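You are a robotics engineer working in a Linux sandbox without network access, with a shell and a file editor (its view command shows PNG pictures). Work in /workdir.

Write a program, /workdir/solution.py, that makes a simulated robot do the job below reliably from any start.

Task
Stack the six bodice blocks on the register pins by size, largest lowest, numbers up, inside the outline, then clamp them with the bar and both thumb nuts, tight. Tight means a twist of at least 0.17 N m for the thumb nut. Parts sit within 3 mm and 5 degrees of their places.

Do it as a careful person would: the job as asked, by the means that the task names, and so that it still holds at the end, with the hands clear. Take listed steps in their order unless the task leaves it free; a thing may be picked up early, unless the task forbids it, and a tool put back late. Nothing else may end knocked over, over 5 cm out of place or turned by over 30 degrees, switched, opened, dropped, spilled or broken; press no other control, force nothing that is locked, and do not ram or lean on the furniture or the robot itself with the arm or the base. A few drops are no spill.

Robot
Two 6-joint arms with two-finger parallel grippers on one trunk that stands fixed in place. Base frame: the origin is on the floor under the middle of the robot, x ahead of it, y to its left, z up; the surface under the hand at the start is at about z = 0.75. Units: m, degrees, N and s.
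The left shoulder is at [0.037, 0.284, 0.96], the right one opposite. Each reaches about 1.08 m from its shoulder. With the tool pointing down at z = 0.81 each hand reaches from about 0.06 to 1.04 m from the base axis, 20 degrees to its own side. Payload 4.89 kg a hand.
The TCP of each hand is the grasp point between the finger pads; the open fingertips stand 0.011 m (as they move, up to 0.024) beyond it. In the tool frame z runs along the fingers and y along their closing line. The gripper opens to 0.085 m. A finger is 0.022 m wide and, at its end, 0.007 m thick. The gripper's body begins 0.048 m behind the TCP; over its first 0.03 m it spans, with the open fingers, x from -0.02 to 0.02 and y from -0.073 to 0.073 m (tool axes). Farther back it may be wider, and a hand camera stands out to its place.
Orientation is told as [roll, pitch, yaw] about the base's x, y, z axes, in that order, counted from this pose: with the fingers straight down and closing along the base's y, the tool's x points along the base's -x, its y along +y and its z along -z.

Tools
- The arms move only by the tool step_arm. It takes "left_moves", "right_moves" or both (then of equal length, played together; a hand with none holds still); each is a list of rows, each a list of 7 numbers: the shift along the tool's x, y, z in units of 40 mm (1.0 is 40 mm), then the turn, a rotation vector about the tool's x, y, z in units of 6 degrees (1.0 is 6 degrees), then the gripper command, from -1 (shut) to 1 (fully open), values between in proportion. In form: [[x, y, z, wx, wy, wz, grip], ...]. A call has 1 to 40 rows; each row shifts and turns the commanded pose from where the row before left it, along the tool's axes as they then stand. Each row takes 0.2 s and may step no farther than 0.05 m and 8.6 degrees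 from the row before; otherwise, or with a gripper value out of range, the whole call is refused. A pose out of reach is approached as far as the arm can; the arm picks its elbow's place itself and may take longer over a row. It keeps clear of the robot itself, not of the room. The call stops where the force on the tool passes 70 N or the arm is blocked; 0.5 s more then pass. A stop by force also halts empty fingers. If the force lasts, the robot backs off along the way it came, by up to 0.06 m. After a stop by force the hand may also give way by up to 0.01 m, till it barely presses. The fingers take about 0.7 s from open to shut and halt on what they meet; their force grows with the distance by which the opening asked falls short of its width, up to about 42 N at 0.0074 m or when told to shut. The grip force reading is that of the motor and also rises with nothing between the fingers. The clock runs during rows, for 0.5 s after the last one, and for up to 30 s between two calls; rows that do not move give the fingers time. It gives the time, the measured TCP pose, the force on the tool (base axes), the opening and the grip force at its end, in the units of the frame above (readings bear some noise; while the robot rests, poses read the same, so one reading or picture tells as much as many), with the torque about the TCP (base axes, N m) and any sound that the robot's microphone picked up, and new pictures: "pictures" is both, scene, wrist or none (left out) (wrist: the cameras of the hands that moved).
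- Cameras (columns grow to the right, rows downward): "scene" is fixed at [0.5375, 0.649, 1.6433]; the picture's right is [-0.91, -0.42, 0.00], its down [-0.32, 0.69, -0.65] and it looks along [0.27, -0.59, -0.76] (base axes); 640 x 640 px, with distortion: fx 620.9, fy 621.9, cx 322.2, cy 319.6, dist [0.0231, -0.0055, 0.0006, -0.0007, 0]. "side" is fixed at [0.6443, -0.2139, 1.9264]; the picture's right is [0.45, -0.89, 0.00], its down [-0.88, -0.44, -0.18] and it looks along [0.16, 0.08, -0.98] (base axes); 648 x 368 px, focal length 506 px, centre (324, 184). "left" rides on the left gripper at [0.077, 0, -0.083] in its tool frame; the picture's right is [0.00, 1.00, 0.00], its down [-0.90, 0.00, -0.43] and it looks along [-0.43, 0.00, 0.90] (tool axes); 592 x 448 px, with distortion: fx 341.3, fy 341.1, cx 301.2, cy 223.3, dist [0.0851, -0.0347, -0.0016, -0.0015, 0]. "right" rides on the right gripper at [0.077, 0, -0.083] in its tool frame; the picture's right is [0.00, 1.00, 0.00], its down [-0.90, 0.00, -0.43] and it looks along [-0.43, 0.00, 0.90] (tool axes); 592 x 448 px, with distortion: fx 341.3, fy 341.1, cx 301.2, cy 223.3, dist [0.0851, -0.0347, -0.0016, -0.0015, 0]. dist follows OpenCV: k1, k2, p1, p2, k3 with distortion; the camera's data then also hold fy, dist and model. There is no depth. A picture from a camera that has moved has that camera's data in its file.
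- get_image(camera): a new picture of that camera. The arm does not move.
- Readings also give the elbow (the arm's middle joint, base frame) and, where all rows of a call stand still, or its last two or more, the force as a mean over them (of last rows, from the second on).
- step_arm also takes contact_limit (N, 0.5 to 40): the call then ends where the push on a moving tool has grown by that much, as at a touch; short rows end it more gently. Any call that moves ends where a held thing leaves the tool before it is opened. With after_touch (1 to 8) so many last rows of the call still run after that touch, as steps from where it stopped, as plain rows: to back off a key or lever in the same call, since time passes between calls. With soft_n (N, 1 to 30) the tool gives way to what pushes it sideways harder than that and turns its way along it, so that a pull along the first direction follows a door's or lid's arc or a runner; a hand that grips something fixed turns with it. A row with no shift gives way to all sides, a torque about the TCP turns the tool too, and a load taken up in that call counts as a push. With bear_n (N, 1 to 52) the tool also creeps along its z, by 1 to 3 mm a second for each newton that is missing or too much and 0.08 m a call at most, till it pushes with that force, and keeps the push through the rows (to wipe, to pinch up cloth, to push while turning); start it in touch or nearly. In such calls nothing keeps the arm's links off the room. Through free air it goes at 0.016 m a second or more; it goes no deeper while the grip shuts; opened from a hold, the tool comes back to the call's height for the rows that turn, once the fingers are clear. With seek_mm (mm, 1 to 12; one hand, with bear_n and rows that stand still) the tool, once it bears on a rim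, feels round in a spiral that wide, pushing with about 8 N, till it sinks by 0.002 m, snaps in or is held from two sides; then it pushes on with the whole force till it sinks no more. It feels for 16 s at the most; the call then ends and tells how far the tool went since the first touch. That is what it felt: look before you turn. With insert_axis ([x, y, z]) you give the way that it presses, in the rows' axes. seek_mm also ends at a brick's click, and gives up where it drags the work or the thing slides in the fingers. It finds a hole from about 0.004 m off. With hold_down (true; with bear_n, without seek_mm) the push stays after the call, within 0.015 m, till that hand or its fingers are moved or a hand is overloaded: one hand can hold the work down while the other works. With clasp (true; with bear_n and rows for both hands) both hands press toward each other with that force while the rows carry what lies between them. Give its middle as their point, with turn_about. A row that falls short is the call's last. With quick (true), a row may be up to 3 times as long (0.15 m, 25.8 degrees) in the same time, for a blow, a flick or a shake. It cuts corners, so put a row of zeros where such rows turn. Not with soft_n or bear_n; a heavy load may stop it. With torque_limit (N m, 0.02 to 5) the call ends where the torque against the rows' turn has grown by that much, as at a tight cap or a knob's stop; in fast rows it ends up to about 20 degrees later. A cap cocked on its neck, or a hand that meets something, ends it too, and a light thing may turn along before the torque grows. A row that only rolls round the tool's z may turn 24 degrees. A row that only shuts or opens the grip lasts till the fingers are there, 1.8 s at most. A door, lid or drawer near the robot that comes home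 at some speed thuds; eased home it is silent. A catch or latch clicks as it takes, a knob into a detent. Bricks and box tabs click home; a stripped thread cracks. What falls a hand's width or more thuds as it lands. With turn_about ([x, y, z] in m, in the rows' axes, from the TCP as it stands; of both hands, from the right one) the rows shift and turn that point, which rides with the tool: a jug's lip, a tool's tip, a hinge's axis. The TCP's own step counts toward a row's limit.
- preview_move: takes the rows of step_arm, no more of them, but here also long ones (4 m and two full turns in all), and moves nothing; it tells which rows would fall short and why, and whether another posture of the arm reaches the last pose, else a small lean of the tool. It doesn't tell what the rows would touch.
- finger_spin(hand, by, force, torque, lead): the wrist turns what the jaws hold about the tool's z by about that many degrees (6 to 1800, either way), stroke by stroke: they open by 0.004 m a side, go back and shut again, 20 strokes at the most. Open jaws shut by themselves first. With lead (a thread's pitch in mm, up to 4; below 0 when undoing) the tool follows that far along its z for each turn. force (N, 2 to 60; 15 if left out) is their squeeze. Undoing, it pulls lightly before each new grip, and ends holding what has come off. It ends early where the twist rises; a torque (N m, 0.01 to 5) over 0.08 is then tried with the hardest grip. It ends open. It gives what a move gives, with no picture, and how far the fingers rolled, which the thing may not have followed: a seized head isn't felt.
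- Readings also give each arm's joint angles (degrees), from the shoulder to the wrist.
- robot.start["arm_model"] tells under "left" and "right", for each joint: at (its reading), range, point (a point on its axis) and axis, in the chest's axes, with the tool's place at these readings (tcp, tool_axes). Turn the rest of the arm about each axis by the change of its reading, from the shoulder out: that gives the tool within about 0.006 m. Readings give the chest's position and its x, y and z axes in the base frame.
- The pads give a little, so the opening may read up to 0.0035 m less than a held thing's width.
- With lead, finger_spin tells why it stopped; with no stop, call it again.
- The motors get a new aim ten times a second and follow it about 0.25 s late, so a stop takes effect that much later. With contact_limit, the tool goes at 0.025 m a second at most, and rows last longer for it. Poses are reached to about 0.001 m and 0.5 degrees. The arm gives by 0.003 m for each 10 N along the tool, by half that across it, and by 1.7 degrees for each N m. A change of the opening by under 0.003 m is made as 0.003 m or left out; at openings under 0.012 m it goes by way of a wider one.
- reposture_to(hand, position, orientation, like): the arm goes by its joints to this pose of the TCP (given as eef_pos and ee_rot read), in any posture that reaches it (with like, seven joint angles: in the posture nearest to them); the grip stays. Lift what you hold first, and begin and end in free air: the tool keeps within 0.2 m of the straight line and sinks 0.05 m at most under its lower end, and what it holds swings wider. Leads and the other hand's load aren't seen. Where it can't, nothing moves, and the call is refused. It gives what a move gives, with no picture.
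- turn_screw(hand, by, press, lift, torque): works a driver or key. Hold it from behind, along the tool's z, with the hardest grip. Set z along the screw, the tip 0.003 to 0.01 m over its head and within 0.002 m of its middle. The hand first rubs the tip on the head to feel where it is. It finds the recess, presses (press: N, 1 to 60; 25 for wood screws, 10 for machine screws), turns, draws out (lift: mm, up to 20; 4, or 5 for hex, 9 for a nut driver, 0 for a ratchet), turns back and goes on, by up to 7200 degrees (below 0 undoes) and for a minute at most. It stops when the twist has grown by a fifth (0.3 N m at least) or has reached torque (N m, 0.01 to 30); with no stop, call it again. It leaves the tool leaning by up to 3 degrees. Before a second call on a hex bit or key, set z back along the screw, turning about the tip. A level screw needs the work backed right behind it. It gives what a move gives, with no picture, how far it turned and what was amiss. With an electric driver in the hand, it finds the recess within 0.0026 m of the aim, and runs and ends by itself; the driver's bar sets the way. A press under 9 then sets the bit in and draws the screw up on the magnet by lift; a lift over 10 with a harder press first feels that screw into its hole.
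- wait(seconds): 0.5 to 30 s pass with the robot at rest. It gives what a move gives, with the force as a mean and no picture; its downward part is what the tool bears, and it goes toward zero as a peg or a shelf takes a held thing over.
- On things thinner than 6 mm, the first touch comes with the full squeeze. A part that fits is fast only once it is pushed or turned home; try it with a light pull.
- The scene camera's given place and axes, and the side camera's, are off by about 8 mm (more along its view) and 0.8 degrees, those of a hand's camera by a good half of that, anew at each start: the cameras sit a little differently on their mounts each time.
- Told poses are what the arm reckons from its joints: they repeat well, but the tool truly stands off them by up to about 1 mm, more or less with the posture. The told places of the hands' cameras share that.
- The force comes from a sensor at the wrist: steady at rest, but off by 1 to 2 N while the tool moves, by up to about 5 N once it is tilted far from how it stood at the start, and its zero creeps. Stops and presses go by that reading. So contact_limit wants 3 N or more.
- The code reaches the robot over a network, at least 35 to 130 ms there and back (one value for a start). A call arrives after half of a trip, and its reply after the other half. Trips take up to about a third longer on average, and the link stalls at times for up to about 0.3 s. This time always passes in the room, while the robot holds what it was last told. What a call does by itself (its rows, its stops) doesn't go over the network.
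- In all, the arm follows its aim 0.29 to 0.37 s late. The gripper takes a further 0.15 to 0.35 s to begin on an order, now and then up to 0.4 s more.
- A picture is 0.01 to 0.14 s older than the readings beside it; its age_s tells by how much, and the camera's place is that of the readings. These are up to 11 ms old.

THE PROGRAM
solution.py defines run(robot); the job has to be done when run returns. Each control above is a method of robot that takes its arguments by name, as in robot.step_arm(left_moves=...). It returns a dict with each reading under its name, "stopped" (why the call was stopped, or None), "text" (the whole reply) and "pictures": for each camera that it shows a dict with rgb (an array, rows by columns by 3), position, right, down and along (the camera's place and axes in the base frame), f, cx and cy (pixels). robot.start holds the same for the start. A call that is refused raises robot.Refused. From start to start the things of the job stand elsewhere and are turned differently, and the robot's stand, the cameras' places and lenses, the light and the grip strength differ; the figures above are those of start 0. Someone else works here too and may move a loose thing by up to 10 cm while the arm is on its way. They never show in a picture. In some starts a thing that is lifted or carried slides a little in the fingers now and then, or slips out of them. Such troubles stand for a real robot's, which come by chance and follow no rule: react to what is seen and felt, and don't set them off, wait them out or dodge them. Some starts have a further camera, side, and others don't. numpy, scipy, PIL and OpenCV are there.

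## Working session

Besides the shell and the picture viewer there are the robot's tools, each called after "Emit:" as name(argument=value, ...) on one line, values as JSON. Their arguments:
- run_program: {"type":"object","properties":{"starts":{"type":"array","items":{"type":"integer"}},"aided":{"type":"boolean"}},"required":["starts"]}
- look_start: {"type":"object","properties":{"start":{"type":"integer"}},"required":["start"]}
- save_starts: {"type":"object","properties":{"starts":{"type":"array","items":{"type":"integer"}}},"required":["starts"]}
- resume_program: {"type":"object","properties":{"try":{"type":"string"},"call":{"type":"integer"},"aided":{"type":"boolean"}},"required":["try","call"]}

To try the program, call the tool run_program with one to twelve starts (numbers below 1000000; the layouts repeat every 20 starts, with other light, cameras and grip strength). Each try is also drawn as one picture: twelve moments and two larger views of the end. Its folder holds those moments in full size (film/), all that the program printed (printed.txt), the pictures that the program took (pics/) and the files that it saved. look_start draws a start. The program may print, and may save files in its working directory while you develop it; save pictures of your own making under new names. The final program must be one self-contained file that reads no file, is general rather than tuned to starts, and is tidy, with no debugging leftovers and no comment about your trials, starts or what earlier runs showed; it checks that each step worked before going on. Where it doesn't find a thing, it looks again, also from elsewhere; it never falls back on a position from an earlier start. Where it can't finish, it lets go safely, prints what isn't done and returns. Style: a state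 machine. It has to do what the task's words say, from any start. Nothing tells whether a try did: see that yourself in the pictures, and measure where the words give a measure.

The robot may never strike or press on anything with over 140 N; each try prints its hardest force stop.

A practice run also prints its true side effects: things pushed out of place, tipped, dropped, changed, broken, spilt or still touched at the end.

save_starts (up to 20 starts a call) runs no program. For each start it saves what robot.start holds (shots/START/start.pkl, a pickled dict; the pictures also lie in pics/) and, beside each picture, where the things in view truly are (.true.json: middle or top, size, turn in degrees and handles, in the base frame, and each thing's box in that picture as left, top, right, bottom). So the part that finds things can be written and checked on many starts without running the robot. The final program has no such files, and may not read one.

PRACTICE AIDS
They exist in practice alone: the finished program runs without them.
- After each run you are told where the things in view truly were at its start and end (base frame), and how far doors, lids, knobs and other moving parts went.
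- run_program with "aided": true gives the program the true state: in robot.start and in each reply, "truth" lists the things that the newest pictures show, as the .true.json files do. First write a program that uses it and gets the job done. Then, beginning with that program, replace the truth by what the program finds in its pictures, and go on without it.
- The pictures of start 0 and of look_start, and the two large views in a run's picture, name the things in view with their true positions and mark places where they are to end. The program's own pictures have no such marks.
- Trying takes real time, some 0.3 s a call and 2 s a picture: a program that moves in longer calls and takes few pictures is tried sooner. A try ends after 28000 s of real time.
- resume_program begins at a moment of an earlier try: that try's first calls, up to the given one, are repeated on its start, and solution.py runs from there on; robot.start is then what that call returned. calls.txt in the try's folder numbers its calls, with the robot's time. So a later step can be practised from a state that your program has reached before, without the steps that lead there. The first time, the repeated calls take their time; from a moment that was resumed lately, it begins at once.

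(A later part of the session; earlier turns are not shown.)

View /workdir/v/a.png

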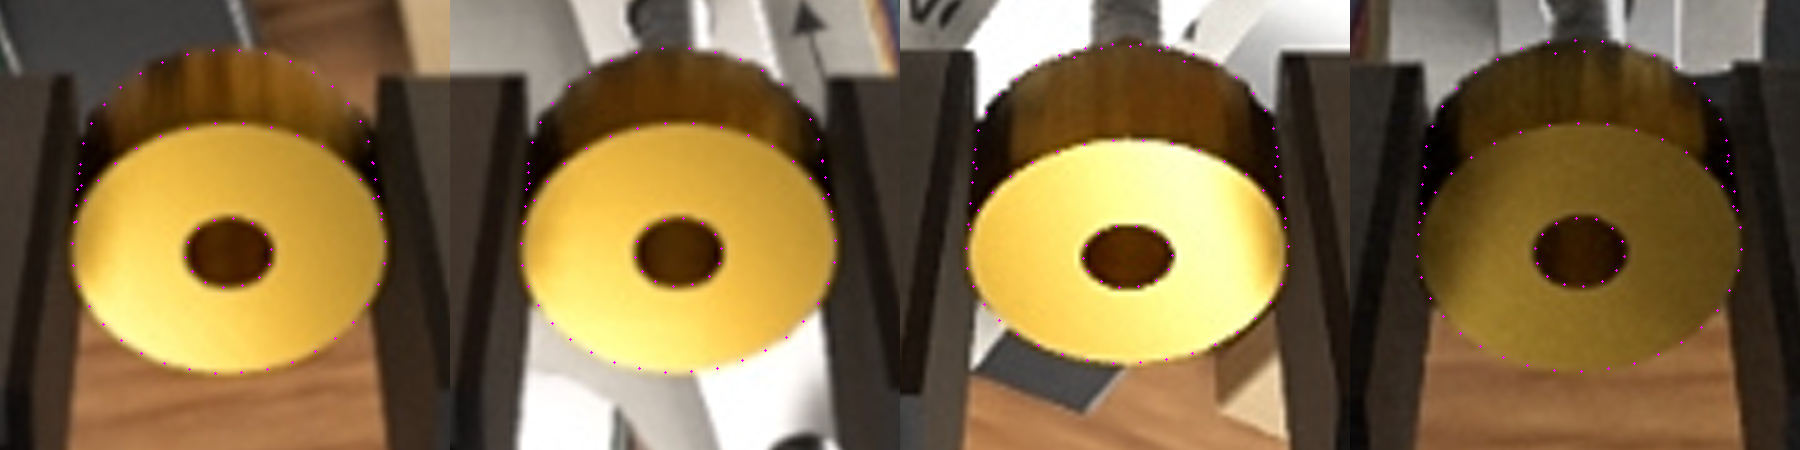

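```bash
cd /workdir && cat dev/p1_geometry.py dev/p2_vision.py
```

```text
"""Stacks six graded bodice blocks on the register pins and clamps them with the bar and two nuts.

Everything is found with the hand cameras, which are first calibrated on whatever texture they see.
The work itself is the state machine in Job. Lengths are in metres, angles in degrees, and poses are
4 x 4 matrices in the base frame.
"""
import functools
import itertools
from collections import Counter, namedtuple
from enum import Enum, auto

import cv2
import numpy as np
from scipy.optimize import least_squares
from scipy.spatial.transform import Rotation

MM = 0.001
UP = np.array([0.0, 0.0, 1.0])
TABLE_Z = 0.75
BOARD_Z = TABLE_Z + 9 * MM


# ---------------------------------------------------------------------------------------------
# Poses
# ---------------------------------------------------------------------------------------------

def pose(position=(0, 0, 0), rpy=(0, 0, 0)):
    T = np.eye(4)
    T[:3, :3] = Rotation.from_euler("xyz", rpy, degrees=True).as_matrix()
    T[:3, 3] = position
    return T


TOOL_DOWN = np.diag([-1.0, 1.0, -1.0, 1.0])


def tool_pose(position, rpy):
    return pose(position, rpy) @ TOOL_DOWN


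def tool_rpy(T):
    return Rotation.from_matrix((T @ TOOL_DOWN)[:3, :3]).as_euler("xyz", degrees=True)


def inv(T):
    return np.linalg.inv(T)


def apply(T, points):
    return np.asarray(points) @ T[:3, :3].T + T[:3, 3]


def shifted(T, offset):
    moved = T.copy()
    moved[:3, 3] += offset
    return moved


def raised(T, height):
    """T lifted to this height, unless it is higher already."""
    return shifted(T, UP * max(0.0, height - T[2, 3]))


def backed(T, length):
    """The tool pose T drawn back along its fingers."""
    return shifted(T, -length * T[:3, 2])


def nudged(T, change):
    """T shifted by change[:3] and turned about its own origin by the rotation vector change[3:]."""
    moved = shifted(T, change[:3])
    moved[:3, :3] = Rotation.from_rotvec(change[3:]).as_matrix() @ T[:3, :3]
    return moved


def difference(A, B):
    """The change that nudges B into A."""
    return np.r_[A[:3, 3] - B[:3, 3], Rotation.from_matrix(A[:3, :3] @ B[:3, :3].T).as_rotvec()]


def distance(A, B):
    """How far two poses are apart: (metres, degrees)."""
    change = difference(A, B)
    return np.linalg.norm(change[:3]), np.degrees(np.linalg.norm(change[3:]))


def gap(A, B):
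    """The horizontal distance between two poses."""
    return np.linalg.norm(A[:2, 3] - B[:2, 3])


def yaw_of(T):
    return np.degrees(np.arctan2(T[1, 0], T[0, 0]))


def tilt_of(T):
    return np.degrees(np.arccos(np.clip(T[2, 2], -1, 1)))


def levelled(T):
    return pose(T[:3, 3], (0, 0, yaw_of(T)))


def unit(v):
    return v / np.maximum(np.linalg.norm(v, axis=-1, keepdims=True), 1e-12)


def wrap(angle):
    return (angle + 180) % 360 - 180


# ---------------------------------------------------------------------------------------------
# The hand
# ---------------------------------------------------------------------------------------------

FULL_OPENING = 85 * MM
HALF_PAD = 11 * MM
CAMERA_PLACE = np.array([77, 0, -83]) * MM

# A way to hold a part: how awkward it is, the tool's pose in the part's frame, and the width held.
Grip = namedtuple("Grip", "cost tool width")


def fingertip(opening):
    """How far the fingertips stand beyond the TCP at this opening."""
    return np.interp(opening / MM, [0, 16, 24, 32, 45, 60.5, 70.3, 85.3],
                     [23.7, 24, 23.6, 23.2, 21.5, 18.8, 16, 10.8]) * MM


def finger_hulls(opening):
    """Point clouds in the tool frame whose convex hulls cover the two fingers."""
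    half, tip = opening / 2, fingertip(opening)
    sections = [(tip, 0.012, half - 0.001, half + 0.009), (tip - 0.03, 0.014, half - 0.001, half + 0.016),
                (tip - 0.04, 0.02, half - 0.001, half + 0.03), (-0.05, 0.02, min(half, 0.012), 0.07)]
    rings = [[(x, y, z) for x in (-dx, dx) for y in (y0, y1)] for z, dx, y0, y1 in sections]
    return [np.array(a + b) * [1, side, 1] for a, b in zip(rings, rings[1:]) for side in (-1, 1)]


def hand_points(opening):
    """Points that fill the fingers, the gripper's body and the camera, in the tool frame."""
    half, tip = opening / 2 / MM, fingertip(opening) / MM
    boxes = [(-11, 11, half, half + 7, tip - 15, tip), (-12, 12, half, half + 14, tip - 35, tip - 15),
             (-20, 20, 0, half + 30, -48, tip - 42), (-38, 38, 0, 73, -110, -55), (40, 112, 0, 28, -120, -68)]
    axes = [[np.linspace(a, b, 2 + int((b - a) / 8)) for a, b in zip(box[::2], box[1::2])] for box in boxes]
    points = np.vstack([list(itertools.product(*box)) for box in axes]) * MM
    return np.vstack([points, points * [1, -1, 1]])


def opening_for(width):
    return min(width + 14 * MM, FULL_OPENING)


@functools.lru_cache(maxsize=None)
def hand_room(width):
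    """The room that the hand takes as it shuts on, or lets go of, something of this width."""
    return np.vstack([hand_points(opening_for(width)), hand_points(width)])


def lean_of(tools):
    """By what angle tool poses are off pointing straight down."""
    return np.degrees(np.arccos(np.clip(-tools[..., 2, 2], -1, 1)))


# ---------------------------------------------------------------------------------------------
# The parts. Each has its origin on its top face, midway between its holes or pins, with z up.
# edges(eye) gives the points, tangents and kinds of the edges to be seen from that eye point.
# ---------------------------------------------------------------------------------------------

RIM, CREASE, FOOT, LINE, HOLE, PIN = range(6)
BRIGHTER_INSIDE = np.array([0, 1, -1, 0, -1, 0])
PINS = np.array([[0, -27, 0], [0, 27, 0]]) * MM
PIN_HEIGHT = 54 * MM
PIN_RADIUS = 3 * MM


def trace(corners, z=0.0, spacing=2.5 * MM):
    """Points and tangents along a closed polygon."""
    points, tangents = [], []
    for a, b in zip(corners, np.roll(corners, -1, axis=0)):
        n = max(1, int(np.linalg.norm(b - a) / spacing))
        for share in (np.arange(n) + 1) / (n + 1):
            points.append([*(a + share * (b - a)), z])
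            tangents.append([*unit(b - a), 0])
    return np.array(points), np.array(tangents)


def circle(centre, radius, n):
    angle = 2 * np.pi * np.arange(n) / n
    cos, sin = np.cos(angle), np.sin(angle)
    return centre + radius * np.c_[cos, sin, 0 * cos], np.c_[-sin, cos, 0 * cos]


def flanks(centre, radius, heights, eye):
    """The two outline edges of an upright cylinder."""
    to_eye = eye[:2] - centre[:2]
    bearing = np.arctan2(to_eye[1], to_eye[0])
    half = np.arccos(min(1.0, radius / max(np.linalg.norm(to_eye), 1e-9)))
    points = [centre + [radius * np.cos(a), radius * np.sin(a), z]
              for a in (bearing - half, bearing + half) for z in heights]
    return np.array(points), np.tile(UP, (len(points), 1))


def gather(*groups):
    return (np.vstack([g[0] for g in groups]), np.vstack([g[1] for g in groups]),
            np.concatenate([np.full(len(g[0]), g[2]) for g in groups]))


def rectangle(x0, y0, x1, y1):
    return np.array([[x0, y0], [x1, y0], [x1, y1], [x0, y1]]) * MM


# The room taken by one of the battens that a flat part lies on at first.
Batten = namedtuple("Batten", "outline thickness", defaults=[8 * MM])


class Slab:
    """A flat part with a polygon for its outline and two holes for the pins."""

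    def __init__(self, name, outline, thickness, hole_radius):
        self.name, self.outline, self.thickness = name, outline, thickness
        self.rim = trace(outline)
        self.holes = [circle(pin, hole_radius, 16) + (HOLE,) for pin in PINS]
        self.middle = np.r_[(outline.min(0) + outline.max(0)) / 2, -thickness / 2]

    def edges(self, eye):
        points, tangents = self.rim
        sight = eye - points
        wall = np.sum(np.cross(tangents, UP) * sight, axis=1) * self.thickness / np.sum(sight ** 2, axis=1)
        rim, crease, foot = wall < 0.001, wall > 0.008, wall >= 0.001
        return gather((points[rim], tangents[rim], RIM), (points[crease], tangents[crease], CREASE),
                      (points[foot] - UP * self.thickness, tangents[foot], FOOT), *self.holes)

    def pattern(self):
        return gather(trace(self.outline, spacing=5 * MM) + (RIM,), *[(p[::4], t[::4], k) for p, t, k in self.holes])

    def grips(self):
        """Grips across the width. The pads reach 3 mm past the underside, or fall short of that."""
        choices = itertools.product((90, -90), range(-24, 25, 4), (0, -7, 7, -14, 14), self.slides, (0, 2, 4, 5, 6))
        for turn, pitch, roll, slide, short in choices:
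            deepest = self.thickness + (3 - short) * MM
            depth = deepest - HALF_PAD * abs(np.sin(np.radians(pitch)))
            if depth > 2.5 * MM or (abs(slide) > 11 and deepest > 4.5 * MM):
                point = self.grip_point + [0, slide * MM, -depth - self.width / 2 * abs(np.sin(np.radians(roll)))]
                tool = backed(tool_pose(point, (roll, pitch, turn)), fingertip(self.width))
                yield Grip(abs(pitch) + 2 * abs(roll) + abs(slide) + short ** 2, tool, self.width)


class Block(Slab):
    SHAPE = np.array([[0, 0], [0.45, 0], [0.897, 0.019], [0.997, 0.558], [0.878, 0.583], [0.787, 0.638],
                      [0.748, 0.718], [0.767, 0.82], [0.848, 0.927], [0.398, 0.997], [0.373, 0.929],
                      [0.299, 0.877], [0.165, 0.841], [0, 0.831]])
    usual_z = BOARD_Z + 14 * MM
    battens = [Batten(rectangle(-9, -27, 20, -15)), Batten(rectangle(-9, 25, 20, 37))]
    slides = (0, 6, -6, -14, -22, -30, -38)

    def __init__(self, size, hue):
        self.hue = hue
        grade = (size - 8) / 2
        outline = self.SHAPE * [45 + 3 * grade, 98 + 4 * grade] - [16 + 0.74 * grade, 40.75 + 1.42 * grade]
        super().__init__(f"block {size}", outline * MM, 6 * MM, 3.45 * MM)
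        left, (right, underarm) = self.outline[0, 0], self.outline[3]
        self.width = right - left
        self.grip_point = np.array([(left + right) / 2, underarm, 0])


class Bar(Slab):
    usual_z = BOARD_Z + 16 * MM
    battens = [Batten(rectangle(-5, -26, 5, -12)), Batten(rectangle(-5, 12, 5, 26))]
    slides = (0, 6, -6)

    def __init__(self):
        super().__init__("clamp bar", rectangle(-7.8, -36.8, 7.8, 36.8), 8 * MM, 3.75 * MM)
        self.width = 16 * MM
        self.grip_point = np.zeros(3)

    def grips(self):
        """Also grips by the ends, with which a bar on its side can be turned."""
        yield from super().grips()
        length = 74 * MM
        for turn, pitch, beyond in itertools.product((0, 180), range(-135, 136, 15), (6, 3, 0, -3)):
            tool = backed(tool_pose(self.middle, (0, pitch, turn)), fingertip(length) - beyond * MM)
            yield Grip(40 + abs(pitch) / 3 - 3 * beyond, tool, length)


class Plate:
    """The register plate with its drawn outline and its two pins."""
    name = "register plate"
    thickness = 16 * MM
    usual_z = TABLE_Z + thickness
    outline = rectangle(-54.8, -71.8, 74.8, 77.8)
    middle = np.r_[outline.mean(0), -thickness / 2]
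    DRAWING = np.array([[-21.7, -50.5], [6.7, -50.5], [34.9, -48.1], [41.2, 18.0], [33.4, 21.1], [27.9, 27.8],
                        [25.4, 37.4], [26.6, 49.4], [31.7, 63.3], [3.5, 71.7], [1.7, 63.2], [-2.7, 57.1],
                        [-10.9, 52.8], [-21.7, 51.5]]) * MM

    def __init__(self, loaded=False, top_pins=(0, 1)):
        self.loaded, self.top_pins = loaded, top_pins
        self.rim = trace(self.outline, -1.2 * MM, 5 * MM)
        self.drawing = trace(self.DRAWING)

    def edges(self, eye):
        def facing(points, tangents):
            return np.sum(np.cross(tangents, UP) * (eye - points), axis=1) / eye[2]

        far = facing(*self.rim) < 0
        bare = facing(*self.drawing) > (-0.1 if self.loaded else -np.inf)
        pins = [flanks(PINS[i], PIN_RADIUS, np.arange(45, 53) * MM, eye) + (PIN,) for i in self.top_pins]
        return gather((self.rim[0][far], self.rim[1][far], RIM),
                      (self.drawing[0][bare], self.drawing[1][bare], LINE), *pins)

    def pattern(self):
        return gather(trace(self.outline, spacing=12 * MM) + (RIM,), trace(self.DRAWING, spacing=7 * MM) + (LINE,))


class Nut:
    """A thumb nut: a knurled head on a narrower collar."""
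    thickness, head, radius, collar, bore = np.array([14, 9.5, 11.2, 7, 3.1]) * MM
    width, pitch, entry = np.array([24, 1, 4]) * MM
    usual_z = BOARD_Z + 5 * MM
    middle = np.array([0, 0, -head / 2])
    outline = circle(0, radius, 12)[0][:, :2]

    def __init__(self, name, pin):
        self.name, self.pin = name, pin

    def grips(self):
        """Grips on the head from all sides. One that shows the camera only its face hides how it leans."""
        head = np.linspace(0, -self.head, 10)[:, None] * UP
        turns = [pose(rpy=(0, 0, turn)) for turn in range(0, 360, 15)]
        for pitch, aside, beyond in itertools.product(np.arange(-180, 180, 7.5), (0, -4, 4, -8, 8), (6, 4.5, 3, 1.5)):
            tool = tool_pose(self.middle, (0, pitch, 0)) @ pose((aside * MM, 0, beyond * MM - fingertip(self.width)))
            x, _, z = apply(inv(tool), head).T
            missed = np.sum((abs(x) > HALF_PAD - 1.5 * MM) | (z > fingertip(self.width) - 0.5 * MM))
            slant = np.degrees(np.arccos(abs(unit(apply(tool, CAMERA_PLACE))[2])))
            cost = min(abs(pitch), 50) ** 2 / 60 + 2 * missed + abs(aside) + beyond / 2 + 2 * max(0, 28 - slant)
            if missed <= 5:
                yield from (Grip(cost, turn @ tool, self.width) for turn in turns)

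    def inside(self, points, margin=0.3 * MM):
        r, z = np.linalg.norm(points[..., :2], axis=-1), points[..., 2]
        return (z < -margin) & (((z > margin - self.head) & (r < self.radius - margin))
                                | ((z > margin - self.thickness) & (r < self.collar - margin)))

    def edges(self, eye):
        axis = np.zeros(3)
        points, tangents, kinds = gather(
            circle(axis, self.radius, 36) + (RIM,),
            circle(-UP * self.head, self.radius, 36) + (RIM,),
            circle(-UP * self.thickness, self.collar, 20) + (RIM,),
            circle(axis, self.bore, 14) + (HOLE,),
            circle(-UP * self.thickness, self.bore, 14) + (HOLE,),
            flanks(axis, self.radius, np.array([-2, -4, -6, -8]) * MM, eye) + (RIM,),
            flanks(axis, self.collar, np.array([-11.3, -12.7]) * MM, eye) + (RIM,))
        steps = np.array([1, 2, 3, 5, 7, 10, 14, 18, 22])[:, None, None] * MM
        seen = ~self.inside(points + steps * unit(eye - points)).any(axis=0)
        if np.hypot(*eye[:2]) < 0.25 * abs(eye[2]):
            seen &= tangents[:, 2] == 0
        return points[seen], tangents[seen], kinds[seen]


BLOCKS = [Block(size, hue) for size, hue in ((18, 147), (16, 280), (14, 31), (12, 58), (10, 93), (8, None))]
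BAR, PLATE = Bar(), Plate()
LAYERS = BLOCKS + [BAR]
NUTS = [Nut("first thumb nut", 0), Nut("second thumb nut", 1)]
NUT = NUTS[0]


def seat_height(part):
< truncated lines 370-469 >
... features.append((view, view.rays(np.array([k.pt for k in keys]) - 0.25), codes))
    tools, rays = [], []
    for (view_a, rays_a, codes_a), (view_b, rays_b, codes_b) in itertools.combinations(features, 2):
        if np.linalg.norm(view_a.eye - view_b.eye) > 0.04:
            matches = [m for m, rival in cv2.BFMatcher().knnMatch(codes_a, codes_b, k=2)
                       if m.distance < 0.7 * rival.distance]
            for m in sorted(matches, key=lambda m: m.distance)[:120]:
                tools.append([view_a.tool, view_b.tool])
                rays.append([rays_a[m.queryIdx], rays_b[m.trainIdx]])
    if len(rays) < 150:
        return None
    tools, rays = np.array(tools), np.array(rays)

    def meetings(change):
        """By what angle each pair of rays misses, and how high it meets."""
        cameras = tools @ nudged(mount, change)
        a, b = np.einsum("nkij,nkj->kni", cameras[..., :3, :3], rays)
        base, normal = cameras[:, 1, :3, 3] - cameras[:, 0, :3, 3], np.cross(a, b)
        depths = [np.sum(np.cross(base, ray) * normal, axis=1) / np.sum(normal ** 2, axis=1) for ray in (b, a)]
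        return np.sum(base * unit(normal), axis=1) / np.hypot(*depths), cameras[:, 0, 2, 3] + depths[0] * a[:, 2]

    change = np.zeros(6)
    miss, height = meetings(change)
    good = (abs(miss) < 0.1) & (abs(height - TABLE_Z - 0.02) < 0.07)
    for scale in (0.01, 0.003, 0.001):
        change = least_squares(lambda c: meetings(c)[0][good], change, loss="cauchy", f_scale=scale, x_scale=MM).x
    agreed = np.sum(good & (abs(meetings(change)[0]) < 0.002))
    if agreed < max(120, 0.4 * good.sum()) or np.linalg.norm(change[:3]) > 0.03:
        return None
    return nudged(mount, change)


def find_edges(view, mask, part, T, reach):
    """Looks across each of the part's visible edges, up to reach pixels, for an edge in the picture.

    Gives the model points, the edges' normals in the picture, the pixels found, their contrast, the
    kinds of the edges, and the share of the part that is in sight."""
    local, tangents, kinds = part.edges(apply(inv(T), view.eye))
    pixels = view.project(apply(T, local))
    along = unit(view.project(apply(T, local + 0.2 * MM * tangents)) - pixels)
    seen = view.sample(mask, pixels[None], cv2.INTER_NEAREST)[0] > 0
    if not seen.any():
        return None
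    local, pixels, along, kinds = local[seen], pixels[seen], along[seen], kinds[seen]
    normals = along[:, ::-1] * [1, -1]
    offsets = np.arange(-reach - 2.5, reach + 2.6, 0.5)
    line = pixels[:, None] + offsets[:, None] * normals[:, None]
    profile = sum(view.sample(view.lab, line + side * along[:, None]) for side in (-1, 0, 1)) / 3
    step = profile[:, 6:-2] - profile[:, 2:-6]
    step = np.linalg.norm(step, axis=2) * np.where(step[..., 0] * BRIGHTER_INSIDE[kinds, None] < -2, 0.1, 1)
    ridge = profile[:, 4:-4, 0] - (profile[:, 8:, 0] + profile[:, :-8, 0]) / 2
    response = np.where((kinds == LINE)[:, None], ridge, step)
    before, here, after = response[:, :-2], response[:, 1:-1], response[:, 2:]
    offsets = offsets[5:-5]
    peaks = np.where((here >= before) & (here > after), np.maximum(here, 0), 0)
    best = np.argmax(np.sqrt(peaks) * np.exp(-0.5 * (offsets / reach) ** 2), axis=1)
    rows = np.arange(len(best))
    a, b, c = before[rows, best], here[rows, best], after[rows, best]
    offset = offsets[best] + 0.25 * np.clip((c - a) / np.maximum(2 * b - a - c, 1e-6), -1, 1)
    return local, normals, pixels + offset[:, None] * normals, peaks[rows, best], kinds, seen.mean()


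class Fit:
    """A part's pose, and how far the pictures bear it out: all its edges (support), those of its holes
    or pins, and its edges in the picture that agrees least (worst). All run from 0 to 1."""

    def __init__(self, part, T, support=0.0, holes=0.0, worst=0.0, in_sight=0.0):
        self.part, self.pose = part, T
        self.support, self.holes, self.worst, self.in_sight = support, holes, worst, in_sight
        self.score = 0.7 * support + 0.3 * holes
        self.sure = support > 0.55 and worst > 0.4


def fit(part, T, views, slack=(5, 5, 3), reach=8, hidden=(), polish=True):
    """Fits the part's pose to the edges in the views, starting from T.

    slack tells how uncertain T is: (sideways in mm, in height in mm, in tilt in degrees)."""
    start = T
    sigma = np.r_[np.array([slack[0], slack[0], slack[1]]) * MM, np.radians([slack[2], slack[2], 10])]
    masks = [view.uncovered(hidden) for view in views]

    def measure(reach):
        found = [(view, find_edges(view, mask, part, T, reach)) for view, mask in zip(views, masks)]
        return [(view, edges) for view, edges in found if edges]

    def misses(T):
        return np.concatenate([np.sum((view.project(apply(T, e[0])) - e[2]) * e[1], axis=1) for view, e in found])

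    for reach in [r for r in (16, 12, 8, 5, 3) if r <= reach] + [2, 2] * polish:
        found = measure(reach)
        if not found:
            return Fit(part, start)
        trust = np.clip(np.concatenate([e[3] for _, e in found]) / 8, 0, 1)
        slope = np.array([misses(nudged(T, 1e-5 * axis)) - misses(T) for axis in np.eye(6)]).T / 1e-5
        for width in (0.6 * reach, 0.35 * reach, 0.2 * reach):
            miss = misses(T)
            weight = trust / (1 + (miss / width) ** 2) ** 2 / max(1.0, width) ** 2
            normal = slope.T @ (slope * weight[:, None]) + np.diag(sigma ** -2)
            T = nudged(T, -np.linalg.solve(normal, slope.T @ (weight * miss) + difference(T, start) / sigma ** 2))
    found = measure(2)
    if not found:
        return Fit(part, start)
    contrast, kinds = (np.concatenate([e[i] for _, e in found]) for i in (3, 4))
    borne = np.clip(contrast / 2 - 1, 0, 1) * np.exp(-0.5 * (misses(T) / 0.8) ** 2)
    holes = borne[kinds >= HOLE].sum() / max(8, np.sum(kinds >= HOLE))
    by_view = np.split(borne, np.cumsum([len(e[0]) for _, e in found]))
    worst = min((share.mean() for share in by_view if len(share) >= 15), default=0.0)
    return Fit(part, T, borne.mean(), holes, worst, max(e[5] for _, e in found))


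def best_fit(part, starts, views, slack=(5, 5, 5), reach=8, hidden=()):
    """The fit from the first of these poses, unless one from another is plainly better."""
    def merit(found):
        return found.score - 0.003 * tilt_of(inv(starts[0]) @ found.pose) ** 0.9

    first = fit(part, starts[0], views, slack, reach, hidden)
    if first.score > 0.78 or len(starts) == 1:
        return first
    best = max((fit(part, T, views, slack, reach, hidden) for T in starts[1:]), key=merit)
    return best if merit(best) > merit(first) + 0.03 else first


class Map:
    """A square grid on a level plane, onto which pictures are laid."""

    def __init__(self, low, high, z, cell):
        self.low, self.z, self.cell = np.array(low), z, cell
        x, y = (np.arange(a, b, cell) for a, b in zip(low, high))
        self.points = np.stack([*np.meshgrid(x, y), np.full((len(y), len(x)), z)], axis=-1)

    def lay(self, view, image, mask):
        pixels = view.project(self.points)
        return view.sample(image, pixels), view.sample(mask, pixels, cv2.INTER_NEAREST)


def guesses(part, view, z, count, hidden=(), near=None):
    """Level poses at height z at which the part's outline best matches the picture's edge directions."""
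    height, width = view.clear.shape
    ground = view.on_plane([(0, 0), (width, 0), (0, height), (width, height)], z)[:, :2]
    middle, half = (view.eye[:2], 0.36) if near is None else (near[:2], 0.2)
    low, high = np.maximum(ground.min(0), middle - half), np.minimum(ground.max(0), middle + half)
    if np.any(high - low < 0.05):
        return []
    grid = Map(low, high, z - 2 * MM, 1 * MM)
    lab, clear = grid.lay(view, view.lab, view.uncovered(hidden, 9))
    tensor = np.sum((cv2.Sobel(lab, -1, 1, 0) + 1j * cv2.Sobel(lab, -1, 0, 1)) ** 2, axis=2) / 64
    tensor *= cv2.erode(clear, np.ones((3, 3))) / (abs(tensor) + 12)
    bins, pad = 12, 56
    field = [cv2.GaussianBlur(np.real(tensor * np.exp(-2j * np.pi * k / bins)).astype(np.float32), (0, 0), 1.6)
             for k in range(bins)]
    field = [np.pad(f[::2, ::2], pad) for f in field]
    rows, columns = clear[::2, ::2].shape
    points, tangents, _ = part.pattern()
    best, best_yaw = np.zeros((2, rows, columns), np.float32)
    for yaw in range(0, 180 if part is BAR else 360, 5):
        cells = np.rint(apply(pose(rpy=(0, 0, yaw)), points)[:, :2] / (2 * MM)).astype(int) + pad
        normal = np.degrees(np.arctan2(tangents[:, 1], tangents[:, 0])) + yaw + 90
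        score = np.zeros_like(best)
        for (x, y), k in zip(cells, np.rint(normal / 180 * bins).astype(int) % bins):
            score += field[k][y:y + rows, x:x + columns]
        best_yaw[score > best] = yaw
        np.maximum(best, score, out=best)
    found = []
    for _ in range(count):
        y, x = np.unravel_index(np.argmax(best), best.shape)
        if best[y, x] < 0.12 * len(points):
            break
        found.append(pose([*grid.points[2 * y, 2 * x, :2], z], (0, 0, best_yaw[y, x])))
        cv2.circle(best, (int(x), int(y)), 6, 0, -1)
    return found


def colour_fits(part, T, view, hidden=()):
    """False where the face plainly has another colour than this part. Glare may bleach any of them."""
    if part not in BLOCKS:
        return True
    points = apply(T, 0.85 * part.rim[0])
    points = points[view.shows(points, hidden)]
    if len(points) < 10:
        return True
    _, a, b, _ = np.median(view.sample(view.lab, view.project(points)[None])[0], axis=0)
    hue = np.degrees(np.arctan2(b, a))
    return bool(np.hypot(a, b) < 22 or (part.hue is not None and abs(wrap(hue - part.hue)) < 20))


def search(parts, views, hidden=(), near=None):
    """Finds flat parts that lie about level. Where several fit one place, the best fit takes it."""
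    fits = []
    for part, view in itertools.product(parts, views):
        for T in guesses(part, view, part.usual_z, 3, hidden, near):
            found = fit(part, T, [view], (5, 1 if part is PLATE else 6, 0.5), 5, hidden, polish=False)
            if found.in_sight > 0.5 and found.score > 0.5 and (found.holes > 0.3 or part is PLATE):
                fits += [found] * colour_fits(part, found.pose, view, hidden)
    chosen = {}
    for found in sorted(fits, key=lambda f: -f.score - 0.3 * f.in_sight):
        taken = any(np.linalg.norm(centre(found.part, found.pose) - centre(*other)) < 0.02 for other in chosen.items())
        if found.part not in chosen and not taken:
            chosen[found.part] = found.pose
    return chosen


def brass_spots(view, hidden=()):
    """Patches of brass that have the size of a nut: (place if it lies on the table, convex outline)."""
    clear = view.uncovered(hidden)
    mask = cv2.morphologyEx((view.brass > 0.6) * clear, cv2.MORPH_OPEN, np.ones((3, 3)))
    mask = cv2.morphologyEx(mask, cv2.MORPH_CLOSE, np.ones((5, 5)))
    spots = []
    for contour in cv2.findContours(mask, cv2.RETR_EXTERNAL, cv2.CHAIN_APPROX_NONE)[0]:
        hull = cv2.convexHull(contour)
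        moments = cv2.moments(hull)
        if moments["m00"] < 80:
            continue
        pixel = np.array([moments["m10"], moments["m01"]]) / moments["m00"]
        place = view.on_plane(pixel, NUT.usual_z)[0]
        across = unit(view.rays(hull[:, 0])) * np.linalg.norm(place - view.eye)
        length = np.linalg.norm(across[:, None] - across, axis=2).max()
        filled = cv2.contourArea(contour) / (np.pi * cv2.minEnclosingCircle(hull)[1] ** 2)
        if 18 * MM < length < 32 * MM and filled > 0.3:
            spots.append((place, hull))
    return spots


def nut_overlap(T, view, hidden=()):
    """How well the outline of a nut at T covers the brass around it in the picture, from 0 to 1."""
    drawn, around = np.zeros((2, *view.clear.shape), np.uint8)
    for radius, depth in ((NUT.radius, NUT.head), (NUT.collar, NUT.thickness)):
        ring = circle(0, radius, 24)[0]
        pixels = view.project(apply(T, np.vstack([ring, ring - depth * UP])))
        cv2.fillConvexPoly(drawn, cv2.convexHull(np.rint(pixels).astype(np.int32)), 1)
    clear = cv2.dilate(drawn, np.ones((17, 17)), dst=around) & view.uncovered(hidden) > 0
    drawn, brass = drawn[clear] > 0, view.brass[clear] > 0.5
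    return np.sum(drawn & brass) / max(np.sum(drawn | brass), 1)


def fit_nut(place, views, hidden=()):
    """The pose of the nut near this place, however it lies, from two or more views. None if there is none."""
    sightings = []
    for view in views:
        spots = [spot for spot, _ in brass_spots(view, hidden) if np.linalg.norm((spot - place)[:2]) < 0.02]
        if spots:
            sightings.append((view.eye, unit(min(spots, key=lambda s: np.linalg.norm(s - place)) - view.eye)))
    if not sightings:
        return None
    across = [np.eye(3) - np.outer(ray, ray) for _, ray in sightings]
    middle = np.linalg.solve(sum(across) + 0.01 * np.outer(UP, UP),
                             sum(a @ eye for a, (eye, _) in zip(across, sightings)) + 0.01 * NUT.usual_z * UP)
    leans = [(0, 0), (180, 0)] + list(itertools.product((25, 50, 75, 100, 130), range(0, 360, 30)))
    fits = [fit(NUT, pose(middle, (0, tilt, bearing)) @ pose(-NUT.middle), views, (4, 4, 20), 5, hidden, False)
            for tilt, bearing in leans]
    fits = [fit(NUT, f.pose, views, (4, 4, 20), 3, hidden) for f in sorted(fits, key=lambda f: -f.score)[:8]]
    return max(fits, key=lambda f: f.score + np.mean([nut_overlap(f.pose, view, hidden) for view in views]))


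class Relief:
    """How high things stand around a place: bare table or board by its colour, and the known parts."""

    def __init__(self, place, things, views=(), unseen=BOARD_Z, hidden=()):
        self.grid = Map(place[:2] - 0.2, place[:2] + 0.2, BOARD_Z, 1 * MM)
        votes, bare = np.zeros((2, *self.grid.points.shape[:2]))
        for view in views:
            plain = view.uncovered([*things, *hidden]) * (view.brass < 0.3)
            redness, seen = self.grid.lay(view, view.redness, plain)
            votes += seen
            bare += seen * (redness > 0.13)
        height = np.where(votes == 0, unseen, np.where(bare >= votes / 2, TABLE_Z, BOARD_Z))
        self.height = cv2.medianBlur(height.astype(np.float32), 5)
        for part, T in things:
            self.add(np.vstack(corners(part, T)))
            for pin in PINS if part is PLATE else ():
                self.add(apply(T, circle(pin + PIN_HEIGHT * UP, 2.5 * PIN_RADIUS, 8)[0]))

    def cells(self, points):
        return np.rint((points[:, :2] - self.grid.low) / self.grid.cell).astype(np.int32)

    def add(self, points):
        top = cv2.fillConvexPoly(np.zeros_like(self.height), cv2.convexHull(self.cells(points)), points[:, 2].max())
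        np.maximum(self.height, top, out=self.height)

    def clearance(self, points):
        x, y = np.clip(self.cells(points), 0, min(self.height.shape) - 1).T
        return np.min(points[:, 2] - self.height[y, x])
```

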